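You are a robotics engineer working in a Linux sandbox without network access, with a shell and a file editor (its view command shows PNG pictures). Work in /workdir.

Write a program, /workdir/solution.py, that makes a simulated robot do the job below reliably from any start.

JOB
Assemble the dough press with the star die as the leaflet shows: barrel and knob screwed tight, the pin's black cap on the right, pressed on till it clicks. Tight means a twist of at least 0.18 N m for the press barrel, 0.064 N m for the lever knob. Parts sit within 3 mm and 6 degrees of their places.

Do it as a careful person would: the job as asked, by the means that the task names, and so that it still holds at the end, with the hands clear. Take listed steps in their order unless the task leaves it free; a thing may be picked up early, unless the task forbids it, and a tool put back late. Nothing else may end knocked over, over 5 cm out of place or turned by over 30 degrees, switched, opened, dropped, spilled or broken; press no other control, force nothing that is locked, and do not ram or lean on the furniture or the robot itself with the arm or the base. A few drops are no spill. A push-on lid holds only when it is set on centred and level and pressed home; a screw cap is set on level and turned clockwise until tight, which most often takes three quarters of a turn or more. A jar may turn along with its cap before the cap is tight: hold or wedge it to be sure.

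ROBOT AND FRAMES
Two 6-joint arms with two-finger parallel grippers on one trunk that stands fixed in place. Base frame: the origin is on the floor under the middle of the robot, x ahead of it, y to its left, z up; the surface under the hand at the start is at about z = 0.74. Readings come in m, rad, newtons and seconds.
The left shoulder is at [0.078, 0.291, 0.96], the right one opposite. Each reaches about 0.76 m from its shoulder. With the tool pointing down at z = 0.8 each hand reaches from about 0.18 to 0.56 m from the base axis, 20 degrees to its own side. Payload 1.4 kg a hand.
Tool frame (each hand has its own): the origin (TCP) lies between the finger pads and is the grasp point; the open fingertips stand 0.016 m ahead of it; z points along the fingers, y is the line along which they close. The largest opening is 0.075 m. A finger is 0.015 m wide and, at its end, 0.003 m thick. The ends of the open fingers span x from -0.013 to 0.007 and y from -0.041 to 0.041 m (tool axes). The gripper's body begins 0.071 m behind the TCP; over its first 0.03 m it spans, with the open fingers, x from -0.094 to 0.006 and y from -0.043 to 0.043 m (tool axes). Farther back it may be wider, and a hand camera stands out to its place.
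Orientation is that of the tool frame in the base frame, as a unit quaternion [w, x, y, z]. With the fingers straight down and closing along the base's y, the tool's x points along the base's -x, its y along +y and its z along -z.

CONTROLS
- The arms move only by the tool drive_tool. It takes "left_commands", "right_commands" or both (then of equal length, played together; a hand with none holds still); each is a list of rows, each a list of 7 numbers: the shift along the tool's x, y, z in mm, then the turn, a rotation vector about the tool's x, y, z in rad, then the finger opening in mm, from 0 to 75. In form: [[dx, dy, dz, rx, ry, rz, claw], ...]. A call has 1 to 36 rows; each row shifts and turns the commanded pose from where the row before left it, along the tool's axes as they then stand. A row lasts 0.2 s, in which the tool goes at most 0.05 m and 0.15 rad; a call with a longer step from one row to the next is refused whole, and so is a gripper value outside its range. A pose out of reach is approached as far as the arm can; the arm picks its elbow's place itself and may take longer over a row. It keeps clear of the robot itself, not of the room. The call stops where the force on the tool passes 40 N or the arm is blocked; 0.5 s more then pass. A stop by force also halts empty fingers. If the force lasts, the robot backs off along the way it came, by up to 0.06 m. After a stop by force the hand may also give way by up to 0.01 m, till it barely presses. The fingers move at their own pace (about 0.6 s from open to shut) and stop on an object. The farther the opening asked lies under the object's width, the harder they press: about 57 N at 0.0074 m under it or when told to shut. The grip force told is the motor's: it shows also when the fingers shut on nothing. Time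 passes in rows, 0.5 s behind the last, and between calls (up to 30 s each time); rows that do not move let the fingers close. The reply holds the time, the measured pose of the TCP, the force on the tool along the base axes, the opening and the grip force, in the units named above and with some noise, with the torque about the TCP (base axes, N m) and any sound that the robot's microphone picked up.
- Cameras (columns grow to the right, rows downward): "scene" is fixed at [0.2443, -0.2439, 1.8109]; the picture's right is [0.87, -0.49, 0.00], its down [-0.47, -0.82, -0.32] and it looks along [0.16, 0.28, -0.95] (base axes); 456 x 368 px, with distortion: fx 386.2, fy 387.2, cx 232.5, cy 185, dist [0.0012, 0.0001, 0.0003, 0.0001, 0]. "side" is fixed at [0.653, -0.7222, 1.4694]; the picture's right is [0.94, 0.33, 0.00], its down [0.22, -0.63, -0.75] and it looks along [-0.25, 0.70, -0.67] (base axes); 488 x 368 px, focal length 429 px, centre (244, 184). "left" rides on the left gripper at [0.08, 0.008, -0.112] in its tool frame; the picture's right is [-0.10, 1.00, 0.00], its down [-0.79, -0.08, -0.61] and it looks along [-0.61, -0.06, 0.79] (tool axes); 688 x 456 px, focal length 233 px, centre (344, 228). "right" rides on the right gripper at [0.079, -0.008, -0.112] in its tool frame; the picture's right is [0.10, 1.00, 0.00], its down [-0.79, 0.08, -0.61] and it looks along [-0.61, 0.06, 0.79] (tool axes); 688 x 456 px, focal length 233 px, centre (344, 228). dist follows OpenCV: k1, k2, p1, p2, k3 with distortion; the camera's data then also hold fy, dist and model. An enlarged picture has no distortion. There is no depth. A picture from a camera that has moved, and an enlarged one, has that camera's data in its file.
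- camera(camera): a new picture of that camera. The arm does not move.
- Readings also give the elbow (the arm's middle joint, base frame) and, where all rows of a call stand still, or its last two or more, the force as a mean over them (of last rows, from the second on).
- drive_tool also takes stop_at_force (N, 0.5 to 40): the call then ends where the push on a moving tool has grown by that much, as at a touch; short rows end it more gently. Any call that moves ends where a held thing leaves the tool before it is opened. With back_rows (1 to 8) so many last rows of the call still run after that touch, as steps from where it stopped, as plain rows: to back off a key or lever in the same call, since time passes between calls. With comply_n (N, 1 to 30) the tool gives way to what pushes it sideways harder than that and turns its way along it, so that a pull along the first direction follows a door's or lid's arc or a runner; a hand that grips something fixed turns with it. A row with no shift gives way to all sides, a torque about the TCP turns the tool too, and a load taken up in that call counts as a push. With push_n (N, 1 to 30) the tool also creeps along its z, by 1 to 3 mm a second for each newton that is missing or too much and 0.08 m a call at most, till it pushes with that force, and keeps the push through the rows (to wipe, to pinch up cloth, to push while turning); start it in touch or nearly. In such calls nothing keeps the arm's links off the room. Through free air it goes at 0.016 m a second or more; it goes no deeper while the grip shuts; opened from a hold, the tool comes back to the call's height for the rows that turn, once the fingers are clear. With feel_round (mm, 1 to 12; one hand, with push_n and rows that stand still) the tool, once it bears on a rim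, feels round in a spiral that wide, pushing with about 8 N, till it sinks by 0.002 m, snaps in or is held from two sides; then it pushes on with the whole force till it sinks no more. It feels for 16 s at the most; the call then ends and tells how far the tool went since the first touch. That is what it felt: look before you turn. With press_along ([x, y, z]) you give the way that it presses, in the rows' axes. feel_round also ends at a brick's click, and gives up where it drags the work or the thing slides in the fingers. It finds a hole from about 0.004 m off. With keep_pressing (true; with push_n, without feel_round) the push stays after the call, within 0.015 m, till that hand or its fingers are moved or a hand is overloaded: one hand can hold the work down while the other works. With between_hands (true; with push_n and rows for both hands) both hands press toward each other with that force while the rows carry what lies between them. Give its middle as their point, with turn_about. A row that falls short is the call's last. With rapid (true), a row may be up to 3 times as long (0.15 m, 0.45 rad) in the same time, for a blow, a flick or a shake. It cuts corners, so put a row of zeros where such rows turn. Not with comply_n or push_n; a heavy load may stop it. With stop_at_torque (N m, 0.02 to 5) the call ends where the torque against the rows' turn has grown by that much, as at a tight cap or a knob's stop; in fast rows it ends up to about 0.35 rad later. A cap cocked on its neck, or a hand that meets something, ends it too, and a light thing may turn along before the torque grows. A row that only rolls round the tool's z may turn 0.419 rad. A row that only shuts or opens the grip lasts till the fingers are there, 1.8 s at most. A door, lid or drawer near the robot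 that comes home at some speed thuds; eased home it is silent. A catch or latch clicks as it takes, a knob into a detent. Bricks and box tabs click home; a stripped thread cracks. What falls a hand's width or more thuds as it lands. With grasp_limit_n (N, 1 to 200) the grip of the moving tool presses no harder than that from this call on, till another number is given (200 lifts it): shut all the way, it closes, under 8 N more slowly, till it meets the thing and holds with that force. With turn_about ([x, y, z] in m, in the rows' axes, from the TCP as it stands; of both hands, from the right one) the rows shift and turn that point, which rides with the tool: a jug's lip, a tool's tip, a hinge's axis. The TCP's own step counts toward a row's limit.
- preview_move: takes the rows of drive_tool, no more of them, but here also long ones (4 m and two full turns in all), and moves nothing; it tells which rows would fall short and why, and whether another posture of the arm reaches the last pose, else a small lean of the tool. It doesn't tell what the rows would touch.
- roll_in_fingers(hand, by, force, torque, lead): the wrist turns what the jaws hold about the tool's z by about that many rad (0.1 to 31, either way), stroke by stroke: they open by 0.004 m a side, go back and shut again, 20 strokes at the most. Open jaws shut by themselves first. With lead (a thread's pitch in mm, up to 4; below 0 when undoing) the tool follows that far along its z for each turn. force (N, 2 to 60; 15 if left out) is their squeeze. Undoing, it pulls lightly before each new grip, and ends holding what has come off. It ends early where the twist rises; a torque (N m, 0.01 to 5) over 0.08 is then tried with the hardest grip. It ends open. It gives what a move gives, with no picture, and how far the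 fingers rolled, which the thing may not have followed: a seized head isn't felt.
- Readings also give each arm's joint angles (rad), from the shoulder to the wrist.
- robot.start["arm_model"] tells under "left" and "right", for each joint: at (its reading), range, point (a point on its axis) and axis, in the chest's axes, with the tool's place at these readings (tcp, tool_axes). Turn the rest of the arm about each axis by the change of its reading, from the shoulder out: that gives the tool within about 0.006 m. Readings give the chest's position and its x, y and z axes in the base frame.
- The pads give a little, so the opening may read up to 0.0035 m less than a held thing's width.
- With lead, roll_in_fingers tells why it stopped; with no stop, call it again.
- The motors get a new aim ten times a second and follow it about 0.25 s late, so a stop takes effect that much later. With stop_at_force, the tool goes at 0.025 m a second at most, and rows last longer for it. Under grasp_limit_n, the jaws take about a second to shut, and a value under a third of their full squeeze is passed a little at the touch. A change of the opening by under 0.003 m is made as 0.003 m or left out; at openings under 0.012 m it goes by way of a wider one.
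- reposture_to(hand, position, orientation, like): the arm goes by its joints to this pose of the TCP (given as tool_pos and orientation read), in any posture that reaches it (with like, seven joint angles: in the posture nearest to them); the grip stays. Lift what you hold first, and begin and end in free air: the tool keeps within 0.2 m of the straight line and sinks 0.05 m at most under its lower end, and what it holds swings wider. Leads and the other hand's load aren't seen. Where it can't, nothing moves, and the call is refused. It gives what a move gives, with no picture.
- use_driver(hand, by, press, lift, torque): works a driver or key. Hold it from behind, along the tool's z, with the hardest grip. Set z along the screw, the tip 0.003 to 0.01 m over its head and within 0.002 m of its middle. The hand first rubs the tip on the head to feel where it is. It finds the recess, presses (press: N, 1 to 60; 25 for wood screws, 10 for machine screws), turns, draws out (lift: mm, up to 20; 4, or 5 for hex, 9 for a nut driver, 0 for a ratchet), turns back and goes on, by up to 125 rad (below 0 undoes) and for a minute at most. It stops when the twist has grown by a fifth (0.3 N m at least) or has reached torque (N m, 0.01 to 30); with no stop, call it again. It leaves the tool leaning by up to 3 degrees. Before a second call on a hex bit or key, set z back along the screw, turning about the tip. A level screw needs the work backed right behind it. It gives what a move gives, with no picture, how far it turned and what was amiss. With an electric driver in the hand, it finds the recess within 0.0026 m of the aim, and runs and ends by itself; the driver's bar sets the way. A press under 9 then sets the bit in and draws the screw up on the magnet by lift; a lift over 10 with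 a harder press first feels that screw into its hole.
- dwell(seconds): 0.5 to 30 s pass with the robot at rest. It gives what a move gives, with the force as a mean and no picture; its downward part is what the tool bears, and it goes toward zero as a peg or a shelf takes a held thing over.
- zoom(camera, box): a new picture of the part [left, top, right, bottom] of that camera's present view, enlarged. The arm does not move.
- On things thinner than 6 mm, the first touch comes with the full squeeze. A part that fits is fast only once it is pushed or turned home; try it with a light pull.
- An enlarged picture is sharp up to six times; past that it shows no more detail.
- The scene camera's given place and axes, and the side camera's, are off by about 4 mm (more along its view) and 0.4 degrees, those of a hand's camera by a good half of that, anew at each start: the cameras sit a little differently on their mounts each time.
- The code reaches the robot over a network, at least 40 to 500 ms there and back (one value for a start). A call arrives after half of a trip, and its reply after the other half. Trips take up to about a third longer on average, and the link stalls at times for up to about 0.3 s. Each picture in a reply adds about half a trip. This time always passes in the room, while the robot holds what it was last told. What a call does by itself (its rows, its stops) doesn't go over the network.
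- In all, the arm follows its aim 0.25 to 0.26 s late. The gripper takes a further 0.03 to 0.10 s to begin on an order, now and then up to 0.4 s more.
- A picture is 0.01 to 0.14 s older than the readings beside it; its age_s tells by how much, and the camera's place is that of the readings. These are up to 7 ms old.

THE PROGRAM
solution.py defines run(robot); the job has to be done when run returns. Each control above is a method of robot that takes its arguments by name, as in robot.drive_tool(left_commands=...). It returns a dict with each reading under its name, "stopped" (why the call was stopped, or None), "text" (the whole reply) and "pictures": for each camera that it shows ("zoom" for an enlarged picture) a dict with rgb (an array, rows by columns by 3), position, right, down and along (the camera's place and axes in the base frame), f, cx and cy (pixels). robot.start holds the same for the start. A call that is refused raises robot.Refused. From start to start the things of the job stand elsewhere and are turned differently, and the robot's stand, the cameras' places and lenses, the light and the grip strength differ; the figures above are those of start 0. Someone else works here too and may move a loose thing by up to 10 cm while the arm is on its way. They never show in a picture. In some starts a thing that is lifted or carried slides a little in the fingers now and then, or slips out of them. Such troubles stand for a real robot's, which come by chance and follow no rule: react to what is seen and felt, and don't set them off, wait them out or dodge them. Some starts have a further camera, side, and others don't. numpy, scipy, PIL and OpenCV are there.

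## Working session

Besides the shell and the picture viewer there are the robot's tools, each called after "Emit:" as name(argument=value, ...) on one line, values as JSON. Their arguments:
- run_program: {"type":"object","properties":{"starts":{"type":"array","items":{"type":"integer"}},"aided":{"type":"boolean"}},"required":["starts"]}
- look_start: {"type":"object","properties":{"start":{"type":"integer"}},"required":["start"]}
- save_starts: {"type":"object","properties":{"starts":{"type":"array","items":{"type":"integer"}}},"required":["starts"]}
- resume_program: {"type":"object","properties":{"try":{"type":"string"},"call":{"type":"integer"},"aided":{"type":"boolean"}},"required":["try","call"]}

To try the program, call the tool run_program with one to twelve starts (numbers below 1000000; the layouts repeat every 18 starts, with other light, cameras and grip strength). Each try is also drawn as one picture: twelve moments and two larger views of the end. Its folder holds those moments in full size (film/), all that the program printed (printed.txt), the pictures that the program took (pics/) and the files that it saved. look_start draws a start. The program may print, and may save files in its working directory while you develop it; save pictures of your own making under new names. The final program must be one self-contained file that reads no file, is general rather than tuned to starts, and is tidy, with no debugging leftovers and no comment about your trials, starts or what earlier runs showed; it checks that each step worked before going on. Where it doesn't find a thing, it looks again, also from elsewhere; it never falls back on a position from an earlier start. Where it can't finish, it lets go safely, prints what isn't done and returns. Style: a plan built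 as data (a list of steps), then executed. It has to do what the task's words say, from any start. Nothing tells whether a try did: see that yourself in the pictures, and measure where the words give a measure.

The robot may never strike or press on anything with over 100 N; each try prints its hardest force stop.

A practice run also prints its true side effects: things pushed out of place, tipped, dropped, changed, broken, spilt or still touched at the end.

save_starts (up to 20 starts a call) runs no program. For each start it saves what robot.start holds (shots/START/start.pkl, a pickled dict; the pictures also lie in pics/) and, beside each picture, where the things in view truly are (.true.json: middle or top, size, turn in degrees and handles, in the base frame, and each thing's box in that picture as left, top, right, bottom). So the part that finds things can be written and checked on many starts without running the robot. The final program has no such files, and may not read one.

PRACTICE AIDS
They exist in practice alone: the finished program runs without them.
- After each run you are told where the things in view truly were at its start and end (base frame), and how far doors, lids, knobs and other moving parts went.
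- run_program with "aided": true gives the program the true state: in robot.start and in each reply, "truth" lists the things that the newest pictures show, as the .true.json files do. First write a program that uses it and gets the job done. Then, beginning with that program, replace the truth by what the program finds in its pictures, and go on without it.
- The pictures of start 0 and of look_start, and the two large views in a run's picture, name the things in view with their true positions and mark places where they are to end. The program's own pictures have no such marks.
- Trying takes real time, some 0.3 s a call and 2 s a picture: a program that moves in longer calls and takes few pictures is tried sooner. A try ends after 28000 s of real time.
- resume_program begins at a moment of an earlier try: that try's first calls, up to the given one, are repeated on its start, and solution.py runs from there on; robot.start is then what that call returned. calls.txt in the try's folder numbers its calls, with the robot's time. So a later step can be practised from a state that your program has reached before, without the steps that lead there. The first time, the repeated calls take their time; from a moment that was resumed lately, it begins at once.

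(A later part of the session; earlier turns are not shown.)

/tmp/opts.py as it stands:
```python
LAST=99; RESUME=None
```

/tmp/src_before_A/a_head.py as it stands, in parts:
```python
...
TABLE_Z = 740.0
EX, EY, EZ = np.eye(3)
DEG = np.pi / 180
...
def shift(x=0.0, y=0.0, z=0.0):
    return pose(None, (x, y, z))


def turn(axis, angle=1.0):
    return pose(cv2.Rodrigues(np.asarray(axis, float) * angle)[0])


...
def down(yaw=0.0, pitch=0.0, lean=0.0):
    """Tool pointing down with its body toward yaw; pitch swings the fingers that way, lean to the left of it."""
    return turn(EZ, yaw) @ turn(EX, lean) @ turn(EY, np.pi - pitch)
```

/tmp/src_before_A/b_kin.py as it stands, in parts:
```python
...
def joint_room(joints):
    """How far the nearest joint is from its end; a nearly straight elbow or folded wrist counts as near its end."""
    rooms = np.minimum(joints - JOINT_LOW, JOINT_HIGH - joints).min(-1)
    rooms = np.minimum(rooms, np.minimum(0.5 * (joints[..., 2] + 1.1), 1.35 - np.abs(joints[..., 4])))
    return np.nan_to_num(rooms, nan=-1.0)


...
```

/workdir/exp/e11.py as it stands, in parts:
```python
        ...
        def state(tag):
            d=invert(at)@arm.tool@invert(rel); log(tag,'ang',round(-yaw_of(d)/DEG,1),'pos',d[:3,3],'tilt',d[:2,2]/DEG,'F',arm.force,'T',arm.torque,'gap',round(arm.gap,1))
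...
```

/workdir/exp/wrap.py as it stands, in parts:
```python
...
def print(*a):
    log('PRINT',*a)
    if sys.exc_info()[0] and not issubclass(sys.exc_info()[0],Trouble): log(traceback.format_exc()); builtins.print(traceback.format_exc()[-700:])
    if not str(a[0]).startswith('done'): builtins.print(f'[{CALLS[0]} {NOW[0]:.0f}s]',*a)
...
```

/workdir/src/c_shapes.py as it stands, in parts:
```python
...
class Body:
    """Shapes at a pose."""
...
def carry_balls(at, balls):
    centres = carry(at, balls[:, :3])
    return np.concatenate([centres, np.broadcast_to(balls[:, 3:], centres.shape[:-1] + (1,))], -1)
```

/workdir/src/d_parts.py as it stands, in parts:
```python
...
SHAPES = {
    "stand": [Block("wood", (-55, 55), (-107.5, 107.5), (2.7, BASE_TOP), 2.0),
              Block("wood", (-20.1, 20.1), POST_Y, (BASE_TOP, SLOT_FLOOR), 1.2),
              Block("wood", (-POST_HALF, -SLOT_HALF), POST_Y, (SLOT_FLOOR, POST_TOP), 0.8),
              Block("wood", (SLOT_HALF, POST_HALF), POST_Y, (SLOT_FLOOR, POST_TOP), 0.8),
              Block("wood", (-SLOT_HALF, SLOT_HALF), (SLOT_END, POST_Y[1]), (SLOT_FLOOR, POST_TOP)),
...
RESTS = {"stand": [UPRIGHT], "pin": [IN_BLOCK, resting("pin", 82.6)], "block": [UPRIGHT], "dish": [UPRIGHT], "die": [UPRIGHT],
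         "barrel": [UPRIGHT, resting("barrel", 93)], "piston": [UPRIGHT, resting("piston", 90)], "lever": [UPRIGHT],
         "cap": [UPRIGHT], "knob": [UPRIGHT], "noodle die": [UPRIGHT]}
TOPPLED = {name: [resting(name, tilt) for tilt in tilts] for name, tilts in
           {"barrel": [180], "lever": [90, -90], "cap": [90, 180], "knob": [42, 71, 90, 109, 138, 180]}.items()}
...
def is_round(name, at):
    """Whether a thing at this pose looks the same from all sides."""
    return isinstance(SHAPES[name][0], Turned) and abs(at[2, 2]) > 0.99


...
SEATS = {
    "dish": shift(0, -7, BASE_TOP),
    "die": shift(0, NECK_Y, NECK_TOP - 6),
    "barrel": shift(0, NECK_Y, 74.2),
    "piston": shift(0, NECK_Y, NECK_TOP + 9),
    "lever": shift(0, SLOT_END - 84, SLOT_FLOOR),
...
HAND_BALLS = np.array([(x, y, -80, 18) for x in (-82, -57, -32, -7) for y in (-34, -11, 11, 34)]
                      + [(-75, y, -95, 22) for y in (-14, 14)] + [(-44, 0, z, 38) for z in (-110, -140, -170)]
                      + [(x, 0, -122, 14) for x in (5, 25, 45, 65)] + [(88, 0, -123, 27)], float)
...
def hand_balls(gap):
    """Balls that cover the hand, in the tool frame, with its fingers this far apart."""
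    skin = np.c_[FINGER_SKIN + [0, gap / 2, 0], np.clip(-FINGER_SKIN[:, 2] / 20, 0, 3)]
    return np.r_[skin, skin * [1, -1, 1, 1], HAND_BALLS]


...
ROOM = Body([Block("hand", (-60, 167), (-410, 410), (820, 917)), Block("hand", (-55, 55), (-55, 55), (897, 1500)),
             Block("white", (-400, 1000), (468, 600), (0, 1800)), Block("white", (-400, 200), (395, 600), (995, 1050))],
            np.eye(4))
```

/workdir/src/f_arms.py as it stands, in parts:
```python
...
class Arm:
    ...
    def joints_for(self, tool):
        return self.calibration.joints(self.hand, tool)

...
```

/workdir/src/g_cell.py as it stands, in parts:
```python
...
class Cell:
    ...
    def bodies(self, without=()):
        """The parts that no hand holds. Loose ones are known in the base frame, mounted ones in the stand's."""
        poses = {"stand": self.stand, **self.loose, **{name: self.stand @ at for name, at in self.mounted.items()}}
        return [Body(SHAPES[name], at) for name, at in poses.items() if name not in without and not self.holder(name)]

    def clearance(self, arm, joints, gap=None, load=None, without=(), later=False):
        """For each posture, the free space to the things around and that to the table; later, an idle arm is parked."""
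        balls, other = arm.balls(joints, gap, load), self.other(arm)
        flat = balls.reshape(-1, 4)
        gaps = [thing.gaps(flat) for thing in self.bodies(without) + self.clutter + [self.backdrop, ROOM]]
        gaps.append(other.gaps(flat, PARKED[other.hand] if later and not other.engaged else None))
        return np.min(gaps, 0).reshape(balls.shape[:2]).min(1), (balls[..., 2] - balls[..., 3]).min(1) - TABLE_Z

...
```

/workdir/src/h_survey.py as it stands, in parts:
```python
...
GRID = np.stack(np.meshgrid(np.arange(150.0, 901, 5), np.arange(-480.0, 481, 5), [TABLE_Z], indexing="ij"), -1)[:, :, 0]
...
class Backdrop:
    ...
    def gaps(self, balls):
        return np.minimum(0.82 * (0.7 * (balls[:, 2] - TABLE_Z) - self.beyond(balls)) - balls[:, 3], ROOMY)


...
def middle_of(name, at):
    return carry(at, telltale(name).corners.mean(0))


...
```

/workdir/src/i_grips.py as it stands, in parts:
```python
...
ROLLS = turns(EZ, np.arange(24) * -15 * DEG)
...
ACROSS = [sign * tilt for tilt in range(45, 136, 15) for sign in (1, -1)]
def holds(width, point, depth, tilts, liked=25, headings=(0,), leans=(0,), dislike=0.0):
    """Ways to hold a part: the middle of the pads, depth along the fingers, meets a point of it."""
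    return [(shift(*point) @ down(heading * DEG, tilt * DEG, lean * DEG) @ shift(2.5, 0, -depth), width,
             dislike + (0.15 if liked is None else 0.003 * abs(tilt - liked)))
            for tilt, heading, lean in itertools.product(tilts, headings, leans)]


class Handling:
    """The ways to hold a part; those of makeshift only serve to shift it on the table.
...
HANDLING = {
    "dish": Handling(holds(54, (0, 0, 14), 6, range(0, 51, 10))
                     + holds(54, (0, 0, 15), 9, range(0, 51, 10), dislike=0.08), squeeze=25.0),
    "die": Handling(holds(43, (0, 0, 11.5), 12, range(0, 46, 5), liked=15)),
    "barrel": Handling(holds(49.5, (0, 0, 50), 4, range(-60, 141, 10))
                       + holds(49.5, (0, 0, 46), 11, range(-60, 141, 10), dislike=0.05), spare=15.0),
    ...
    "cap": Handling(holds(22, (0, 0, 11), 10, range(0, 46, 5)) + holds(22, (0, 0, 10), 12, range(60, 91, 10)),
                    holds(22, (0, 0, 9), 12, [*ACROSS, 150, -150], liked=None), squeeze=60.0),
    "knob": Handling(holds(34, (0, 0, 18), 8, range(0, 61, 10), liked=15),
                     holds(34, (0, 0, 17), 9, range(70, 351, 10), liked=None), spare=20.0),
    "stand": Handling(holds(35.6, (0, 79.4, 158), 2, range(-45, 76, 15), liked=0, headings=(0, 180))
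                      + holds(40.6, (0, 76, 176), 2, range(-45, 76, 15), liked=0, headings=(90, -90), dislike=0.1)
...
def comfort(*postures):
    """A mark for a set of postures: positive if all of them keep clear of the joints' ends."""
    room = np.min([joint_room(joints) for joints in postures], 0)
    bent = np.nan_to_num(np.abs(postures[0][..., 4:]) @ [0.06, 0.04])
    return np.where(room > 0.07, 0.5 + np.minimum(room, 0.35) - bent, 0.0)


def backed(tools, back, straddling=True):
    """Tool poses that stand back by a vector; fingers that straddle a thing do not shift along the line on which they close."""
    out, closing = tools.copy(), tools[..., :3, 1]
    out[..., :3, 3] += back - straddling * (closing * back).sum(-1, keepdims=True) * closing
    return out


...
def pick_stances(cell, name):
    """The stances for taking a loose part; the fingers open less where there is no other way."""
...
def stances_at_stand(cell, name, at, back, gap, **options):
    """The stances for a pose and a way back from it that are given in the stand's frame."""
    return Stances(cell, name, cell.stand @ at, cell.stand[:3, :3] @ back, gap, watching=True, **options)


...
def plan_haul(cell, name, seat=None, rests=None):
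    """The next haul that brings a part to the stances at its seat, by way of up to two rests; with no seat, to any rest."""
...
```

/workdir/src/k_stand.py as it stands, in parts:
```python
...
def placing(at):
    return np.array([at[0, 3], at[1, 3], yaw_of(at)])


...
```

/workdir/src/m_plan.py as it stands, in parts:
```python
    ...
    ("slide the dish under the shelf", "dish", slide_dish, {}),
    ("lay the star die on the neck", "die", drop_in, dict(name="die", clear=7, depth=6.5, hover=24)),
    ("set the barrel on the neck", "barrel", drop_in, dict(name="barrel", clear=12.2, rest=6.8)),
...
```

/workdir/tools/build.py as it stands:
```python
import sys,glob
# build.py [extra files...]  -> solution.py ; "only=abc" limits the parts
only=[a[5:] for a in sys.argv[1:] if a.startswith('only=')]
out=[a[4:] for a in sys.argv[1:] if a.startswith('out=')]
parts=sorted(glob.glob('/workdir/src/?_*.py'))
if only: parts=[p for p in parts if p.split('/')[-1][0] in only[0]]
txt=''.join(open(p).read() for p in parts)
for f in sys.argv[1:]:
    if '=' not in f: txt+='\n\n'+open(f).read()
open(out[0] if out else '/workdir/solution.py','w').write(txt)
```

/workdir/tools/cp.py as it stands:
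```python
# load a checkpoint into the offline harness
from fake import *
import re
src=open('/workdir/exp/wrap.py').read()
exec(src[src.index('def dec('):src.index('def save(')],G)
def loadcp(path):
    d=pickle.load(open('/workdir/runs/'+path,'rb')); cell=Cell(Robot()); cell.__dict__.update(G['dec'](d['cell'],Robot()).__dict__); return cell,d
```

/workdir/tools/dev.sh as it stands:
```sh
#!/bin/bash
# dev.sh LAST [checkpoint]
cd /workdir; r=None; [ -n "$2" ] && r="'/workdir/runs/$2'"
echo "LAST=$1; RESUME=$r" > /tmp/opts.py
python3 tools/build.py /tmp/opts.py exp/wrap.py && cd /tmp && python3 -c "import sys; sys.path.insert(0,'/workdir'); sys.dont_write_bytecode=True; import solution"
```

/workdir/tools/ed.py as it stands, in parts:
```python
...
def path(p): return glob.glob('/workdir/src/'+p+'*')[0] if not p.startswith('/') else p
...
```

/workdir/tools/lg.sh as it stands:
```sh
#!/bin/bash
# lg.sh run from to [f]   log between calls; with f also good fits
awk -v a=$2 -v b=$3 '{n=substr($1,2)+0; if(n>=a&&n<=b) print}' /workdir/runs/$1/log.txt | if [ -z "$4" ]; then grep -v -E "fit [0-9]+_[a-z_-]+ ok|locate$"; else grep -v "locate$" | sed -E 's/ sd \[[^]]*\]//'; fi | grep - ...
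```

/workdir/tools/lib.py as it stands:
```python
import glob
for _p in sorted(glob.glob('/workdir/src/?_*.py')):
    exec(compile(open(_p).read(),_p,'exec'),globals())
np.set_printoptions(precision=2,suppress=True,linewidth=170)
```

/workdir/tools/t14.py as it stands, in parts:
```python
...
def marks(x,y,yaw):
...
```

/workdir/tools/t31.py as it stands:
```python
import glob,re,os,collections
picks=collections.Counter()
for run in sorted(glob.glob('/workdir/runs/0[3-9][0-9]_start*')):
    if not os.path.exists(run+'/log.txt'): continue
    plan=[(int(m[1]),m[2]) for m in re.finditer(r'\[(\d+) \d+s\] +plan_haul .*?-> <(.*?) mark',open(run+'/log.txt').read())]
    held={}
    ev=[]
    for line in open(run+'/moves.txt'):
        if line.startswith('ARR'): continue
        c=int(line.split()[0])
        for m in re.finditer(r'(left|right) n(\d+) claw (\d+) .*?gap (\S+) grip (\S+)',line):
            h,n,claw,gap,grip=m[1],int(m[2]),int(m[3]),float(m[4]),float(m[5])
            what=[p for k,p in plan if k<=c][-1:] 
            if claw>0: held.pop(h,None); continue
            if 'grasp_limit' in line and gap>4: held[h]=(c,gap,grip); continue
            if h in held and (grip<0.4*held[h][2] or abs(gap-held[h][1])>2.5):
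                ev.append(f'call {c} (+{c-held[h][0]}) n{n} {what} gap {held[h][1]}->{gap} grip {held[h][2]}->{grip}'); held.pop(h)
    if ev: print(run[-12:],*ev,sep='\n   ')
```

```bash
cd /workdir; cat > /tmp/e3.py <<'EOF'
import sys
sys.path.insert(0,'/workdir/tools'); from ed import *
sub('i_grips','''    "die": Handling(holds(43, (0, 0, 11.5), 12, range(0, 46, 5), liked=15)),''',
'''    "die": Handling([way for tilt in range(0, 46, 5) for way in holds(43, (0, 0, 11 + 0.06 * tilt), 12, [tilt], liked=15)]),''')
sub('m_plan','''dict(name="die", clear=7, depth=6.5, hover=24)''','''dict(name="die", clear=8, depth=6.5, hover=23)''')
EOF
python3 /tmp/e3.py; python3 tools/build.py; cat > tools/t42.py <<'EOF'
from cp import *
cell,d=loadcp('045_start58/tp_444.pkl')
np.set_printoptions(precision=2,suppress=True,linewidth=200)
at=cell.loose['cap']; print(at, cell.unsure, placing(cell.stand))
print('foot',np.interp([0,49,100,150],GRID[0,:,1],cell.backdrop.foot))
h=HANDLING['cap']
for arm in cell.arms.values():
    tools=(at@h.rolls[None]@h.holds[:,None]); flat=tools.reshape(-1,4,4)
    for back in (0,18,45):
        j=arm.joints_for(backed(flat,back*EZ)); room=joint_room(j)
        print(arm.hand,back,'room>0.07',(room>0.07).sum(),'>0',(room>0).sum(),room.max())
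    j=arm.joints_for(flat); room=joint_room(j)
    for i in np.argsort(-room)[:8]:
        if room[i]>-0.1:
            balls=arm.balls(j[i],h.widths.max()+9)[0]
            print(divmod(i,24),room[i].round(2),j[i],[ (round(t.gaps(balls).min())) for t in [Body(SHAPES['stand'],cell.stand),cell.backdrop]+cell.clutter], (balls[:,2]-balls[:,3]).min()-740)
EOF
tools/py t42.py; tools/py fv.py 045_start58 2 0.9 c438 c440 c442 c444
```

```text
[[ -1.     0.     0.   680.29]
 [  0.     1.    -0.    50.26]
 [ -0.     0.    -1.   758.1 ]
 [  0.     0.     0.     1.  ]] {'cap'} [492.94 104.77  -1.68]
foot [697. 702. 702. 897.]
left 0 room>0.07 23 >0 28 0.4589690012978994
left 18 room>0.07 25 >0 31 0.4732632813965558
left 45 room>0.07 28 >0 30 0.48956455099396234
(np.int64(23), np.int64(23)) 0.46 [-0.43  1.25 -0.18 -0.77  0.16 -0.05] [-41, 13, 25, 25, 25] -70.3757161903203
(np.int64(23), np.int64(22)) 0.46 [-0.34  1.26 -0.19 -0.77 -0.17  0.04] [-41, 9, 25, 25, 25] -70.37571619032053
(np.int64(23), np.int64(0)) 0.41 [-0.5   1.29 -0.28 -0.68  0.49 -0.15] [-16, 17, 25, 25, 25] -70.37571619032042
(np.int64(23), np.int64(21)) 0.4 [-0.27  1.29 -0.29 -0.67 -0.49  0.13] [-21, 6, 25, 25, 25] -70.37571619032042
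(np.int64(21), np.int64(0)) 0.4 [-0.52  1.46 -0.31 -1.11  0.52 -0.01] [-28, 15, 25, 25, 25] -108.39999999999986
(np.int64(21), np.int64(21)) 0.39 [-0.25  1.46 -0.32 -1.11 -0.53 -0.01] [-24, 5, 25, 25, 25] -108.39999999999998
(np.int64(25), np.int64(23)) 0.37 [-0.42  1.21 -0.37 -0.27  0.14 -0.09] [-45, 14, 25, 25, 25] -28.775299042492065
(np.int64(25), np.int64(22)) 0.36 [-0.35  1.21 -0.37 -0.27 -0.14  0.08] [-46, 11, 25, 25, 25] -28.77529904249195
right 0 room>0.07 16 >0 18 0.34418321131690816
right 18 room>0.07 16 >0 19 0.3684037671324181
right 45 room>0.07 18 >0 23 0.40142408574645644
(np.int64(23), np.int64(2)) 0.34 [ 0.52  1.35 -0.41 -0.71  0.01 -0.02] [-2, 9, 25, 25, 25] -70.3757161903203
(np.int64(21), np.int64(2)) 0.34 [ 0.52  1.5  -0.42 -1.11  0.01 -0.02] [-12, 8, 25, 25, 25] -108.40000000000009
(np.int64(23), np.int64(1)) 0.31 [ 0.6   1.37 -0.47 -0.66 -0.32  0.07] [-5, 13, 25, 25, 25] -70.3757161903203
(np.int64(23), np.int64(3)) 0.31 [ 0.45  1.37 -0.48 -0.65  0.33 -0.11] [5, 6, 25, 25, 25] -70.37571619032065
(np.int64(21), np.int64(1)) 0.31 [ 0.61  1.52 -0.48 -1.07 -0.34 -0.02] [-24, 11, 25, 25, 25] -108.39999999999964
(np.int64(21), np.int64(3)) 0.31 [ 0.44  1.53 -0.49 -1.07  0.36 -0.02] [5, 5, 25, 25, 25] -108.4000000000002
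(np.int64(25), np.int64(2)) 0.22 [ 0.52  1.34 -0.67 -0.19  0.01 -0.02] [15, 11, 25, 25, 25] -28.77529904249195
(np.int64(23), np.int64(0)) 0.21 [ 0.67  1.46 -0.68 -0.48 -0.63  0.18] [-26, 17, 25, 25, 25] -70.3757161903203
```

View /workdir/view/a.png

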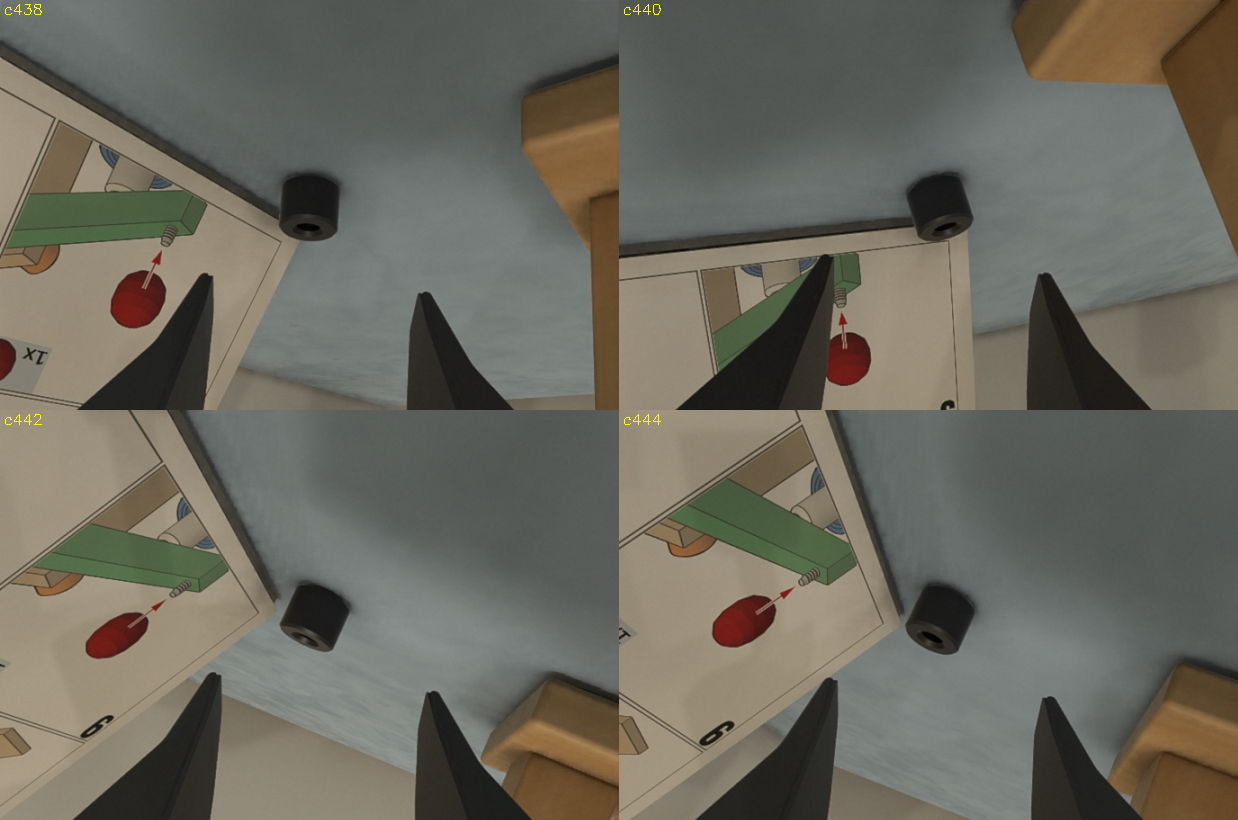

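```bash
cd /workdir; cat > tools/t43.py <<'EOF'
from cp import *
cell,d=loadcp('045_start58/tp_444.pkl')
np.set_printoptions(precision=2,suppress=True,linewidth=200)
arm=cell.arms['left']
for p in (30,40,45,48,50,52,55,60):
    out=[]
    for r in range(560,760,4):
        t=shift(60+r,300,751)@down(0,p*DEG)@shift(2.5,0,-12)
        j=joints_for('left',t); out.append((r,joint_room(j),j))
    ok=[o for o in out if o[1]>0.07]; ok0=[o for o in out if np.isfinite(o[2]).all()]
    print(p,'reach',ok[-1][0] if ok else None,ok[-1][2] if ok else None,'limit',ok0[-1][0],ok0[-1][2],'table',(carry_balls(t,hand_balls(40))@[0,0,1,-1]).min()-740,(carry_balls(t,HAND_BALLS)@[0,0,1,-1]).min()-740)
at=cell.loose['cap']; h=HANDLING['cap']
for arm in cell.arms.values():
  for tilt in (135,132,130,128):
    hold=holds(22,(0,0,7),12,[-tilt])[0][0]
    flat=at@ROLLS@hold; j=arm.joints_for(flat); room=joint_room(j)
    for i in np.argsort(-room)[:3]:
        if room[i]>-0.3:
            balls=arm.balls(j[i],h.widths.max()+9)[0]
            print(arm.hand,tilt,i,room[i].round(2),j[i],[ (round(t.gaps(balls).min())) for t in [Body(SHAPES['stand'],cell.stand),cell.backdrop]], round((balls[:,2]-balls[:,3]).min()-740))
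EOF
tools/py t43.py
```

```text
30 reach 616 [ 0.    1.32 -0.95  0.67  0.   -0.  ] limit 624 [ 0.    1.44 -1.18  0.79  0.   -0.  ] table 3.5358983848622074 55.66342951089928
40 reach 656 [ 0.    1.35 -0.93  0.45  0.   -0.  ] limit 664 [ 0.    1.45 -1.13  0.55  0.   -0.  ] table 2.793521350031824 29.243721144430197
45 reach 676 [ 0.    1.39 -0.95  0.35  0.   -0.  ] limit 684 [ 0.    1.5  -1.19  0.47  0.   -0.  ] table 2.514718625761475 15.466251762801335
48 reach 684 [ 0.    1.38 -0.9   0.25  0.   -0.  ] limit 692 [ 0.    1.47 -1.09  0.35  0.   -0.  ] table 2.3783189707453403 7.0780251527415885
50 reach 692 [ 0.    1.4  -0.92  0.22  0.   -0.  ] limit 700 [ 0.    1.5  -1.13  0.33  0.   -0.  ] table 1.4493052054152713 1.4493052054152713
52 reach 700 [ 0.    1.43 -0.96  0.19  0.   -0.  ] limit 708 [ 0.    1.55 -1.2   0.32  0.   -0.  ] table -4.200674032444454 -4.200674032444454
55 reach 708 [ 0.    1.44 -0.93  0.11  0.   -0.  ] limit 716 [ 0.    1.54 -1.15  0.22  0.   -0.  ] table -12.700441100762532 -12.700441100762532
60 reach 720 [ 0.    1.45 -0.9  -0.03  0.   -0.  ] limit 728 [ 0.    1.54 -1.09  0.07  0.   -0.  ] table -26.875299042491633 -26.875299042491633
left 135 23 0.12 [-0.41  1.34 -0.87  0.35  0.11 -0.11] [-46, 16] 3
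left 135 22 0.11 [-0.36  1.35 -0.88  0.35 -0.11  0.1 ] [-39, 13] 3
left 135 0 0.01 [-0.45  1.44 -1.08  0.51  0.32 -0.34] [-22, 20] 3
left 132 23 0.19 [-0.41  1.29 -0.72  0.2   0.11 -0.11] [-47, 16] 2
left 132 22 0.19 [-0.36  1.29 -0.72  0.21 -0.11  0.1 ] [-46, 13] 2
left 132 0 0.12 [-0.46  1.36 -0.87  0.33  0.34 -0.33] [-20, 20] 2
left 130 23 0.23 [-0.41  1.26 -0.64  0.12  0.12 -0.11] [-48, 16] 2
left 130 22 0.23 [-0.36  1.26 -0.64  0.12 -0.12  0.1 ] [-51, 13] 2
left 130 0 0.16 [-0.46  1.32 -0.77  0.24  0.35 -0.32] [-19, 20] 2
left 128 23 0.26 [-0.41  1.24 -0.57  0.03  0.12 -0.1 ] [-49, 16] -4
left 128 22 0.26 [-0.36  1.24 -0.57  0.04 -0.12  0.09] [-53, 13] -4
left 128 0 0.2 [-0.46  1.29 -0.7   0.15  0.36 -0.31] [-24, 20] -4
right 130 2 -0.08 [ 0.52  1.56 -1.26  0.36  0.01 -0.02] [15, 13] 2
right 128 2 0.04 [ 0.52  1.45 -1.02  0.19  0.01 -0.02] [15, 13] -4
right 128 1 -0.05 [ 0.58  1.54 -1.2   0.31 -0.24  0.17] [-11, 16] -4
right 128 3 -0.06 [ 0.47  1.55 -1.22  0.32  0.25 -0.22] [25, 9] -4
```

```bash
cd /workdir; tools/lg.sh 045_start58 444 466 | grep -v rate_poses | head; cat > tools/t44.py <<'EOF'
from cp import *
import time
cell,d=loadcp('045_start58/tp_444.pkl')
np.set_printoptions(precision=2,suppress=True,linewidth=200)
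name='cap'; seat=shift(3)@SEATS['cap']; back=28*EX
def plan(): return plan_haul(cell, name, stances_at_stand(cell, name, seat, back, HANDLING[name].slack, without=[name], hand='right'))
print(list(cell.loose))
for place in [(490,105,-96),(470,0,-105),(470,-50,-105),(430,-50,-105),(430,20,-105)]:
    cell.calibration.state[42:]=place[0],place[1],place[2]*DEG
    t=time.time(); s=pick_stances(cell,'cap'); h=plan()
    print(place,s.marks.max(),s.gap,np.argwhere(s.marks>0).tolist(),h and (h.mark,h.hold),time.time()-t)
EOF
tools/py t44.py
```

```text
[444 691s] examine cap 
[444 691s] plan_haul cap .. 
[444 691s] TROUBLE no way to take the cap fetch<press_cap
[444 691s] PRINT trouble with 'press the cap on from the right till it clicks': no way to take the cap
[449 702s] survey .. 
[449 702s] plan_haul cap .. 
[449 702s] plan_haul cap .. 
[449 702s] plan_haul cap .. 
[450 702s] plan_haul cap .. 
[450 702s] plan_haul cap .. 
['block', 'knob', 'noodle die', 'cap']
(490, 105, -96) 0.0 31 [] None 0.1302485466003418
(470, 0, -105) 0.0 31 [] None 0.11438608169555664
(470, -50, -105) 0.0 31 [] None 0.10070991516113281
(430, -50, -105) 0.0 31 [] None 0.09521722793579102
(430, 20, -105) 0.0 31 [] None 0.09422755241394043
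```

```bash
cd /workdir; cat >> tools/t44.py <<'EOF'
arm=cell.arms['left']; h=HANDLING['cap']; at=cell.loose['cap']
cell.calibration.state[42:]=470,-50,-105*DEG
tools=at@h.rolls[None]@h.holds[:,None]; flat=tools.reshape(-1,4,4)
P=[arm.joints_for(backed(flat,45*EZ*s)) for s in (0,.4,1)]
m=comfort(*P)*(carry_balls(flat, HAND_BALLS) @ [0, 0, 1, -1] > TABLE_Z).all(1)
for i in np.flatnonzero(m>0):
    print(divmod(i,24),m[i],[np.array(cell.clearance(arm,p[i],31,later=True)).ravel() for p in P])
    balls=arm.balls(P[0][i],31)[0]
    print([round(t.gaps(balls).min()) for t in cell.bodies()+cell.clutter+[cell.backdrop,ROOM]],[n for n in ['stand',*cell.loose,*cell.mounted]])
EOF
tools/py t44.py | tail -12
```

```text
['block', 'knob', 'noodle die', 'cap']
(490, 105, -96) 0.0 31 [] None 0.12050127983093262
(470, 0, -105) 0.0 31 [] None 0.10009312629699707
(470, -50, -105) 0.0 31 [] None 0.0913841724395752
(430, -50, -105) 0.0 31 [] None 0.08913779258728027
(430, 20, -105) 0.0 31 [] None 0.08384919166564941
(np.int64(27), np.int64(22)) 0.5875722171017953 [array([4.72, 0.61]), array([ 4.98, 18.61]), array([25.  , 45.61])]
[25, 25, 25, 25, 5, 25, 25, 25, 25, 25, 25, 25, 25, 25, 11, 25] ['stand', 'block', 'knob', 'noodle die', 'cap', 'dish', 'die', 'barrel', 'piston', 'lever', 'pin']
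(np.int64(27), np.int64(23)) 0.5900334366419213 [array([4.72, 0.61]), array([ 4.98, 18.61]), array([25.  , 45.61])]
[25, 25, 25, 25, 5, 25, 25, 25, 25, 25, 25, 25, 25, 25, 15, 25] ['stand', 'block', 'knob', 'noodle die', 'cap', 'dish', 'die', 'barrel', 'piston', 'lever', 'pin']
```

```bash
cd /workdir; cat > tools/t45.py <<'EOF'
from fake import *
np.set_printoptions(precision=2,suppress=True,linewidth=200)
def reach(name,rest,yaw,rs):
    h=HANDLING[name]; out=[]
    base=turn(EZ,yaw)@rest; mid=middle_of(name,base); base=shift(-mid[0],-mid[1])@base
    flat=(base@h.rolls[None]@h.holds[:,None]).reshape(-1,4,4)
    gap=h.widths.max()+9
    ok=(carry_balls(flat,hand_balls(gap))@[0,0,1,-1]).min(1)>1
    flat=flat[ok]; body=Body(SHAPES[name],base)
    ok=np.array([min(body.gaps(carry_balls(backed(t,h.lift*EZ*s),hand_balls(gap))).min() for s in (0,.4))>2 for t in flat]); flat=flat[ok]
    for r in rs:
        t=shift(60+r,300,740)@flat
        out.append(len(t) and comfort(*[joints_for('left',backed(t,h.lift*EZ*s)) for s in (0,.4,1)]).max()>0)
    good=np.array(rs)[np.array(out,bool)]
    return good.max() if len(good) else 0
rs=list(range(300,741,10))
for name in SEATS:
    for k,rest in enumerate(RESTS[name]+TOPPLED.get(name,[])):
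        yaws=[0] if is_round(name,rest) else np.arange(0,360,30)*DEG
        print(name,round(np.degrees(np.arccos(rest[2,2]))),[int(reach(name,rest,y,rs)) for y in yaws])
EOF
tools/py t45.py
```

```text
dish 0 [690]
die 0 [670]
barrel 0 [720]
barrel 93 [660, 700, 680, 650, 700, 730, 710, 730, 700, 650, 680, 700]
barrel 180 [600]
piston 0 [710]
piston 90 [680, 660, 640, 590, 650, 640, 650, 640, 650, 590, 640, 660]
lever 0 [700, 630, 610, 630, 610, 630, 700, 720, 670, 670, 670, 720]
lever 90 [590, 560, 540, 540, 540, 560, 590, 560, 670, 580, 540, 560]
lever 90 [590, 560, 540, 540, 540, 560, 590, 560, 540, 580, 670, 560]
pin 0 [730]
pin 83 [640, 620, 590, 590, 630, 620, 640, 620, 630, 590, 590, 620]
cap 0 [670]
cap 90 [670, 650, 600, 580, 630, 650, 670, 650, 630, 580, 600, 650]
cap 180 [610]
knob 0 [680]
knob 42 [680, 690, 650, 640, 610, 670, 690, 670, 610, 640, 650, 690]
knob 71 [680, 690, 650, 590, 630, 690, 690, 690, 630, 590, 650, 690]
knob 90 [690, 660, 640, 590, 640, 660, 690, 660, 640, 590, 640, 660]
knob 109 [690, 690, 630, 590, 650, 690, 680, 690, 650, 590, 630, 690]
knob 138 [690, 670, 610, 640, 650, 690, 680, 690, 650, 640, 610, 670]
knob 180 [690]
```

```bash
cd /workdir; cat > /tmp/e4.py <<'EOF'
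import sys
sys.path.insert(0,'/workdir/tools'); from ed import *
sub('i_grips','''                    holds(22, (0, 0, 9), 12, [*ACROSS, 150, -150], liked=None), squeeze=60.0),''',
'''                    holds(22, (0, 0, 9), 12, ACROSS, liked=None) + holds(22, (0, 0, 7), 12, (-132, -140, -150, 150), liked=None)
                    + holds(18, (0, 0, 9), 12, [0], liked=None, leans=(90, -90), dislike=0.1), squeeze=60.0),''')
sub('i_grips','''                     holds(34, (0, 0, 17), 9, range(70, 351, 10), liked=None), spare=20.0),''',
'''                     holds(34, (0, 0, 17), 9, range(70, 351, 10), liked=None)
                     + holds(33, (0, 0, 16.6), 9, [0], liked=None, leans=(90, -90), dislike=0.1), spare=20.0),''')
EOF
python3 /tmp/e4.py; python3 tools/build.py; tools/py t45.py | grep -E "cap|knob"; tools/py t44.py | head -6; python3 tools/t31.py | tail -40
```

```text
cap 0 [670]
cap 90 [670, 650, 650, 670, 650, 650, 670, 650, 650, 670, 650, 650]
cap 180 [680]
knob 0 [680]
knob 42 [680, 690, 650, 640, 610, 670, 690, 670, 610, 640, 650, 690]
knob 71 [680, 690, 650, 590, 630, 690, 690, 690, 630, 590, 650, 690]
knob 90 [690, 660, 650, 670, 650, 660, 690, 660, 650, 670, 650, 660]
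knob 109 [690, 690, 630, 590, 650, 690, 680, 690, 650, 590, 630, 690]
knob 138 [690, 670, 610, 640, 650, 690, 680, 690, 650, 640, 610, 670]
knob 180 [690]
['block', 'knob', 'noodle die', 'cap']
(490, 105, -96) 0.0 31 [] None 0.11990785598754883
(470, 0, -105) 0.5060092400424139 48.0 [[0, 28]] (np.float64(0.11630029699879019), np.int64(28)) 2.9911327362060547
(470, -50, -105) 0.5027223673810819 48.0 [[0, 28]] (np.float64(0.14623328359501245), np.int64(28)) 3.0252420902252197
(430, -50, -105) 0.5201040633589592 48.0 [[0, 28]] (np.float64(0.0715440300074132), np.int64(28)) 2.9365949630737305
(430, 20, -105) 0.5085638249230718 48.0 [[0, 28]] None 3.202112913131714
   call 143 (+3) n22 ['barrel left hold 1'] gap 49.0->0.0 grip 29.7->10.5
   call 181 (+3) n19 ['knob left hold 2'] gap 32.9->0.0 grip 28.5->41.6
   call 420 (+3) n20 ['lever left hold 7'] gap 15.6->0.0 grip 37.2->0.1
s/036_start2
   call 256 (+5) n21 ['piston right hold 4'] gap 23.0->0.0 grip 29.5->19.3
s/037_start2
   call 364 (+1) n5 ['lever left hold 38'] gap 15.8->0.0 grip 38.1->46.4
/038_start17
   call 272 (+5) n4 ['lever left hold 66'] gap 6.7->0.0 grip 42.5->0.0
/040_start42
   call 287 (+1) n5 ['lever left hold 38'] gap 15.6->16.5 grip 42.8->0.0
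   call 334 (+1) n5 ['lever left hold 38'] gap 15.6->16.3 grip 42.7->0.4
   call 383 (+1) n5 ['lever left hold 84'] gap 21.5->5.0 grip 41.1->0.2
/040_start47
   call 286 (+1) n5 ['lever left hold 38'] gap 15.6->0.0 grip 36.2->39.7
/041_start48
   call 340 (+1) n5 ['lever left hold 8'] gap 15.8->9.7 grip 35.5->0.0
/043_start43
   call 65 (+3) n18 ['dish left hold 9'] gap 52.8->0.0 grip 26.1->38.3
   call 304 (+4) n19 ['pin left hold 10'] gap 20.5->0.0 grip 52.6->41.1
/043_start45
   call 127 (+4) n9 ['lever left hold 8'] gap 15.8->0.0 grip 36.7->45.3
   call 531 (+4) n22 ['pin left hold 10'] gap 20.5->0.0 grip 59.4->40.7
   call 641 (+3) n18 ['cap right hold 0'] gap 20.9->0.0 grip 60.1->46.3
   call 735 (+3) n36 ['cap right hold 10'] gap 20.9->0.0 grip 59.8->45.4
/043_start54
   call 102 (+3) n16 ['die left hold 4'] gap 41.8->0.0 grip 26.4->43.7
   call 415 (+3) n15 ['cap right hold 2'] gap 20.7->0.0 grip 56.8->43.4
   call 552 (+3) n16 ['knob left hold 3'] gap 32.6->0.0 grip 27.8->44.2
/043_start56
   call 277 (+6) n3 ['lever left hold 0'] gap 15.6->16.0 grip 36.7->0.2
   call 415 (+3) n16 ['pin left hold 8'] gap 20.6->0.0 grip 59.7->46.2
/044_start57
   call 165 (+3) n36 ['barrel right hold 35'] gap 48.3->28.6 grip 26.9->0.1
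/044_start60
   call 116 (+1) n5 ['dish left hold 9'] gap 53.2->38.8 grip 24.7->0.1
   call 198 (+1) n5 ['barrel right hold 1'] gap 49.0->49.8 grip 30.7->0.1
   call 433 (+1) n14 ['pin left hold 8'] gap 20.6->0.0 grip 52.3->40.4
/045_start58
   call 420 (+3) n35 ['cap right hold 5'] gap 20.7->0.0 grip 58.0->29.8
```

```bash
cd /workdir; tools/dev.sh 11 045_start58/cp_434.pkl; sed -n 433,435p runs/045_start58/calls.txt
```

```text
433 672.6 s zoom
434 672.9 s camera
435 673.1 s camera
```

Emit:
resume_program(try="045_start58", call=434, aided=true)

```text
start 58: the program ran to its end; ended at 1048 s after 190 calls; force stops 0; side effects: none; picture: runs/046_start58/film.png
truly, at the start (base frame, m): 
truly, at the end (base frame, m): press stand middle [0.462, 0.042, 0.837], turned -104.0 degrees; catch dish middle [0.456, 0.044, 0.771], turned 50.0 degrees; star die middle [0.455, 0.043, 0.825], turned 144.0 degrees; press piston middle [0.455, 0.044, 0.87], turned 138.0 degrees; press lever middle [0.467, 0.041, 0.924], turned -104.0 degrees; pivot pin middle [0.537, 0.024, 0.919], turned 166.0 degrees; press barrel middle [0.455, 0.044, 0.85], turned 161.0 degrees; pin cap middle [0.529, -0.007, 0.919], turned 166.0 degrees; lever knob middle [0.396, 0.298, 0.757], turned 124.0 degrees; door lever middle [0.139, 0.572, 1.021], turned to -0.0 degrees (shut 0.0, open 40.0); salt dough tub middle [0.408, -0.33, 0.771], turned -78.0 degrees; brown carton left bottom flap middle [0.373, -0.515, 0.748], turned to 0.0 degrees (shut 90.0, open 0.0); pin block middle [0.478, 0.247, 0.762], turned -125.0 degrees; brown carton front bottom flap middle [0.369, -0.545, 0.742], turned to 0.0 degrees (shut 90.0, open 0.0); noodle die middle [0.378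, -0.1, 0.747], turned 90.0 degrees; brown carton left wall middle [0.453, -0.515, 0.748], turned to 2.0 degrees (shut 90.0, open 0.0)
truly, parts that move: brown carton left top flap turns from 90 (shut) to 0 (open) degrees: 0 at the start, 0 to 0 on the way, 0 at the end; brown carton left wall turns from 90 (shut) to 0 (open) degrees: 2 at the start, 2 to 2 on the way, 2 at the end; door lever turns from 0 (shut) to 40 (open) degrees: -0 at the start, -0 to -0 on the way, -0 at the end; door turns from 0 (shut) to 100 (open) degrees: 0 at the start, 0 to 0 on the way, 0 at the end; brown carton left bottom flap turns from 90 (shut) to 0 (open) degrees: 0 at the start, 0 to 0 on the way, 0 at the end; brown carton front bottom flap turns from 90 (shut) to 0 (open) degrees: 0 at the start, 0 to 0 on the way, 0 at the end
[444 691s] trouble with 'press the cap on from the right till it clicks': no way to take the cap
end 624 1048s cpu 69
```

```bash
cd /workdir; tools/lg.sh 046_start58 444 630 | grep -v -E "rate_poses|plan_haul cap \.\. $" | cut -c1-150 | head -70
```

```text
[444 691s] examine cap 
[444 691s] TROUBLE no way to take the cap fetch<press_cap
[444 691s] PRINT trouble with 'press the cap on from the right till it clicks': no way to take the cap
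[449 702s] survey .. 
[450 702s] plan_haul cap .. -> <cap left hold 28 mark 0.18 rest (array([406., 293., 756.]), 110)> 
[450 702s] plan_haul cap .. -> <cap left hold 28 mark 0.19 rest (array([406., 293., 756.]), 110)> 
[450 702s] plan_haul cap .. -> <cap left hold 28 mark 0.19 rest (array([406., 293., 756.]), 110)> 
[450 702s] plan_haul cap .. -> <cap left hold 28 mark 0.10 rest (array([406., 293., 756.]), 110)> 
[451 702s] plan_haul knob -> <knob left hold 1 mark 0.62 rest (array([410., 300., 740.]), 0)> 
[455 734s] LAG left off 7 [1. -2. 44. -26. -18. 11.] [[1.0, -5.0, -1.0, -5.0, -3.0, 1.0], [3.0, 13.0, 5.0, 2.0, 8.0, 4.0]] settle
[456 737s] LAG left off 5 [-0. -7. 40. -21. -14. 10.] [[1.0, -7.0, 2.0, -8.0, -4.0, 2.0], [3.0, 11.0, 8.0, 5.0, 10.0, 5.0]] glide
[463 745s] pick <knob left hold 1 mark 0.62 rest (array([410., 300., 740.]), 0)> 
[476 769s] put_down <knob left hold 1 mark 0.62 rest (array([410., 300., 740.]), 0)> 
[477 769s] plan_haul cap .. -> <cap left hold 28 mark 0.20 rest (array([402., 191., 756.]), 110)> 
[477 769s] plan_haul cap .. -> <cap left hold 28 mark 0.18 rest (array([402., 206., 756.]), 110)> 
[477 769s] plan_haul cap .. -> <cap left hold 28 mark 0.19 rest (array([402., 191., 756.]), 110)> 
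[477 769s] plan_haul cap .. -> <cap left hold 28 mark 0.19 rest (array([402., 191., 756.]), 110)> 
[487 805s] TRUE-MOVE catch dish 66 mm to [456. 44. 771.] tilt 0
[487 805s] TRUE-MOVE star die 66 mm to [455. 44. 825.] tilt 0
[487 805s] TRUE-MOVE press piston 66 mm to [455. 44. 870.] tilt 0
[487 805s] TRUE-MOVE press lever 68 mm to [467. 41. 924.] tilt 0
[487 805s] TRUE-MOVE pivot pin 77 mm to [538. 27. 919.] tilt 88
[487 805s] TRUE-MOVE press barrel 66 mm to [454. 44. 850.] tilt 0
[491 809s] carry_stand right .. .. 
[492 809s] plan_haul cap .. -> <cap left hold 28 mark 0.20 rest (array([402., 191., 756.]), 110)> 
[492 809s] make_room .. 
[492 809s] STEP 11 press the cap on from the right till it clicks cpu 48
[501 826s] examine cap 
[501 826s] plan_haul cap .. -> <cap left hold 28 mark 0.19 rest (array([402., 191., 756.]), 110)> 
[520 854s] pick <cap left hold 28 mark 0.19 rest (array([402., 191., 756.]), 110)> 
[528 870s] TRUE-MOVE pin cap 8 mm to [397. 189. 751.] tilt 90
[530 872s] put_down <cap left hold 28 mark 0.19 rest (array([402., 191., 756.]), 110)> 
[539 889s] examine cap 
[539 889s] plan_haul cap .. -> <cap left hold 15 mark 0.33 rest (array([358., -35., 751.]), 90)> 
[549 905s] pick <cap left hold 15 mark 0.33 rest (array([358., -35., 751.]), 90)> 
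[560 928s] put_down <cap left hold 15 mark 0.33 rest (array([358., -35., 751.]), 90)> 
[570 945s] examine cap 
[570 945s] plan_haul cap .. -> <cap right hold 10 mark 0.56 rest None> 
[571 951s] LAG left off 8 [36. 13. -16. 3. -17. 50.] [[4.0, -6.0, 8.0, -11.0, -12.0, 8.0], [6.0, 16.0, 15.0, 10.0, 11.0, 4.0]] rest
[580 965s] pick <cap right hold 10 mark 0.56 rest None> 
[591 999s] touch_pin -> left 
[601 1011s] slide right off [0.5 1.1 3.6]
[612 1026s] slide right off [1. 0.1 -0.]
[613 1027s] slide right off [0.6 0.5 1.3]
[614 1028s] start_cap right left 
[618 1033s] text: heard: snap
[619 1035s] squeeze left right [6.9 1. 15.7] 
[622 1039s] true stand [462. 42. -104.] believed [467.95 40.74 -104.73] pin [-0.7 77.1 179.] cap [31.3 76.9 179.]
[622 1039s] STEP 17 take the hands clear cpu 69
[623 1043s] LAG left off 8 [31. 12. 3. 4. -2. 43.] [[5.0, -4.0, 5.0, -8.0, -17.0, 6.0], [4.0, 17.0, 15.0, 10.0, 7.0, 6.0]] rest
[624 1048s] true stand [462. 42. -104.] believed [467.95 40.74 -104.73] pin [-0.7 77.1 179.] cap [31.3 76.9 179.]
```

```bash
cd /workdir; tools/dev.sh 99
```

```text
(no output)
```

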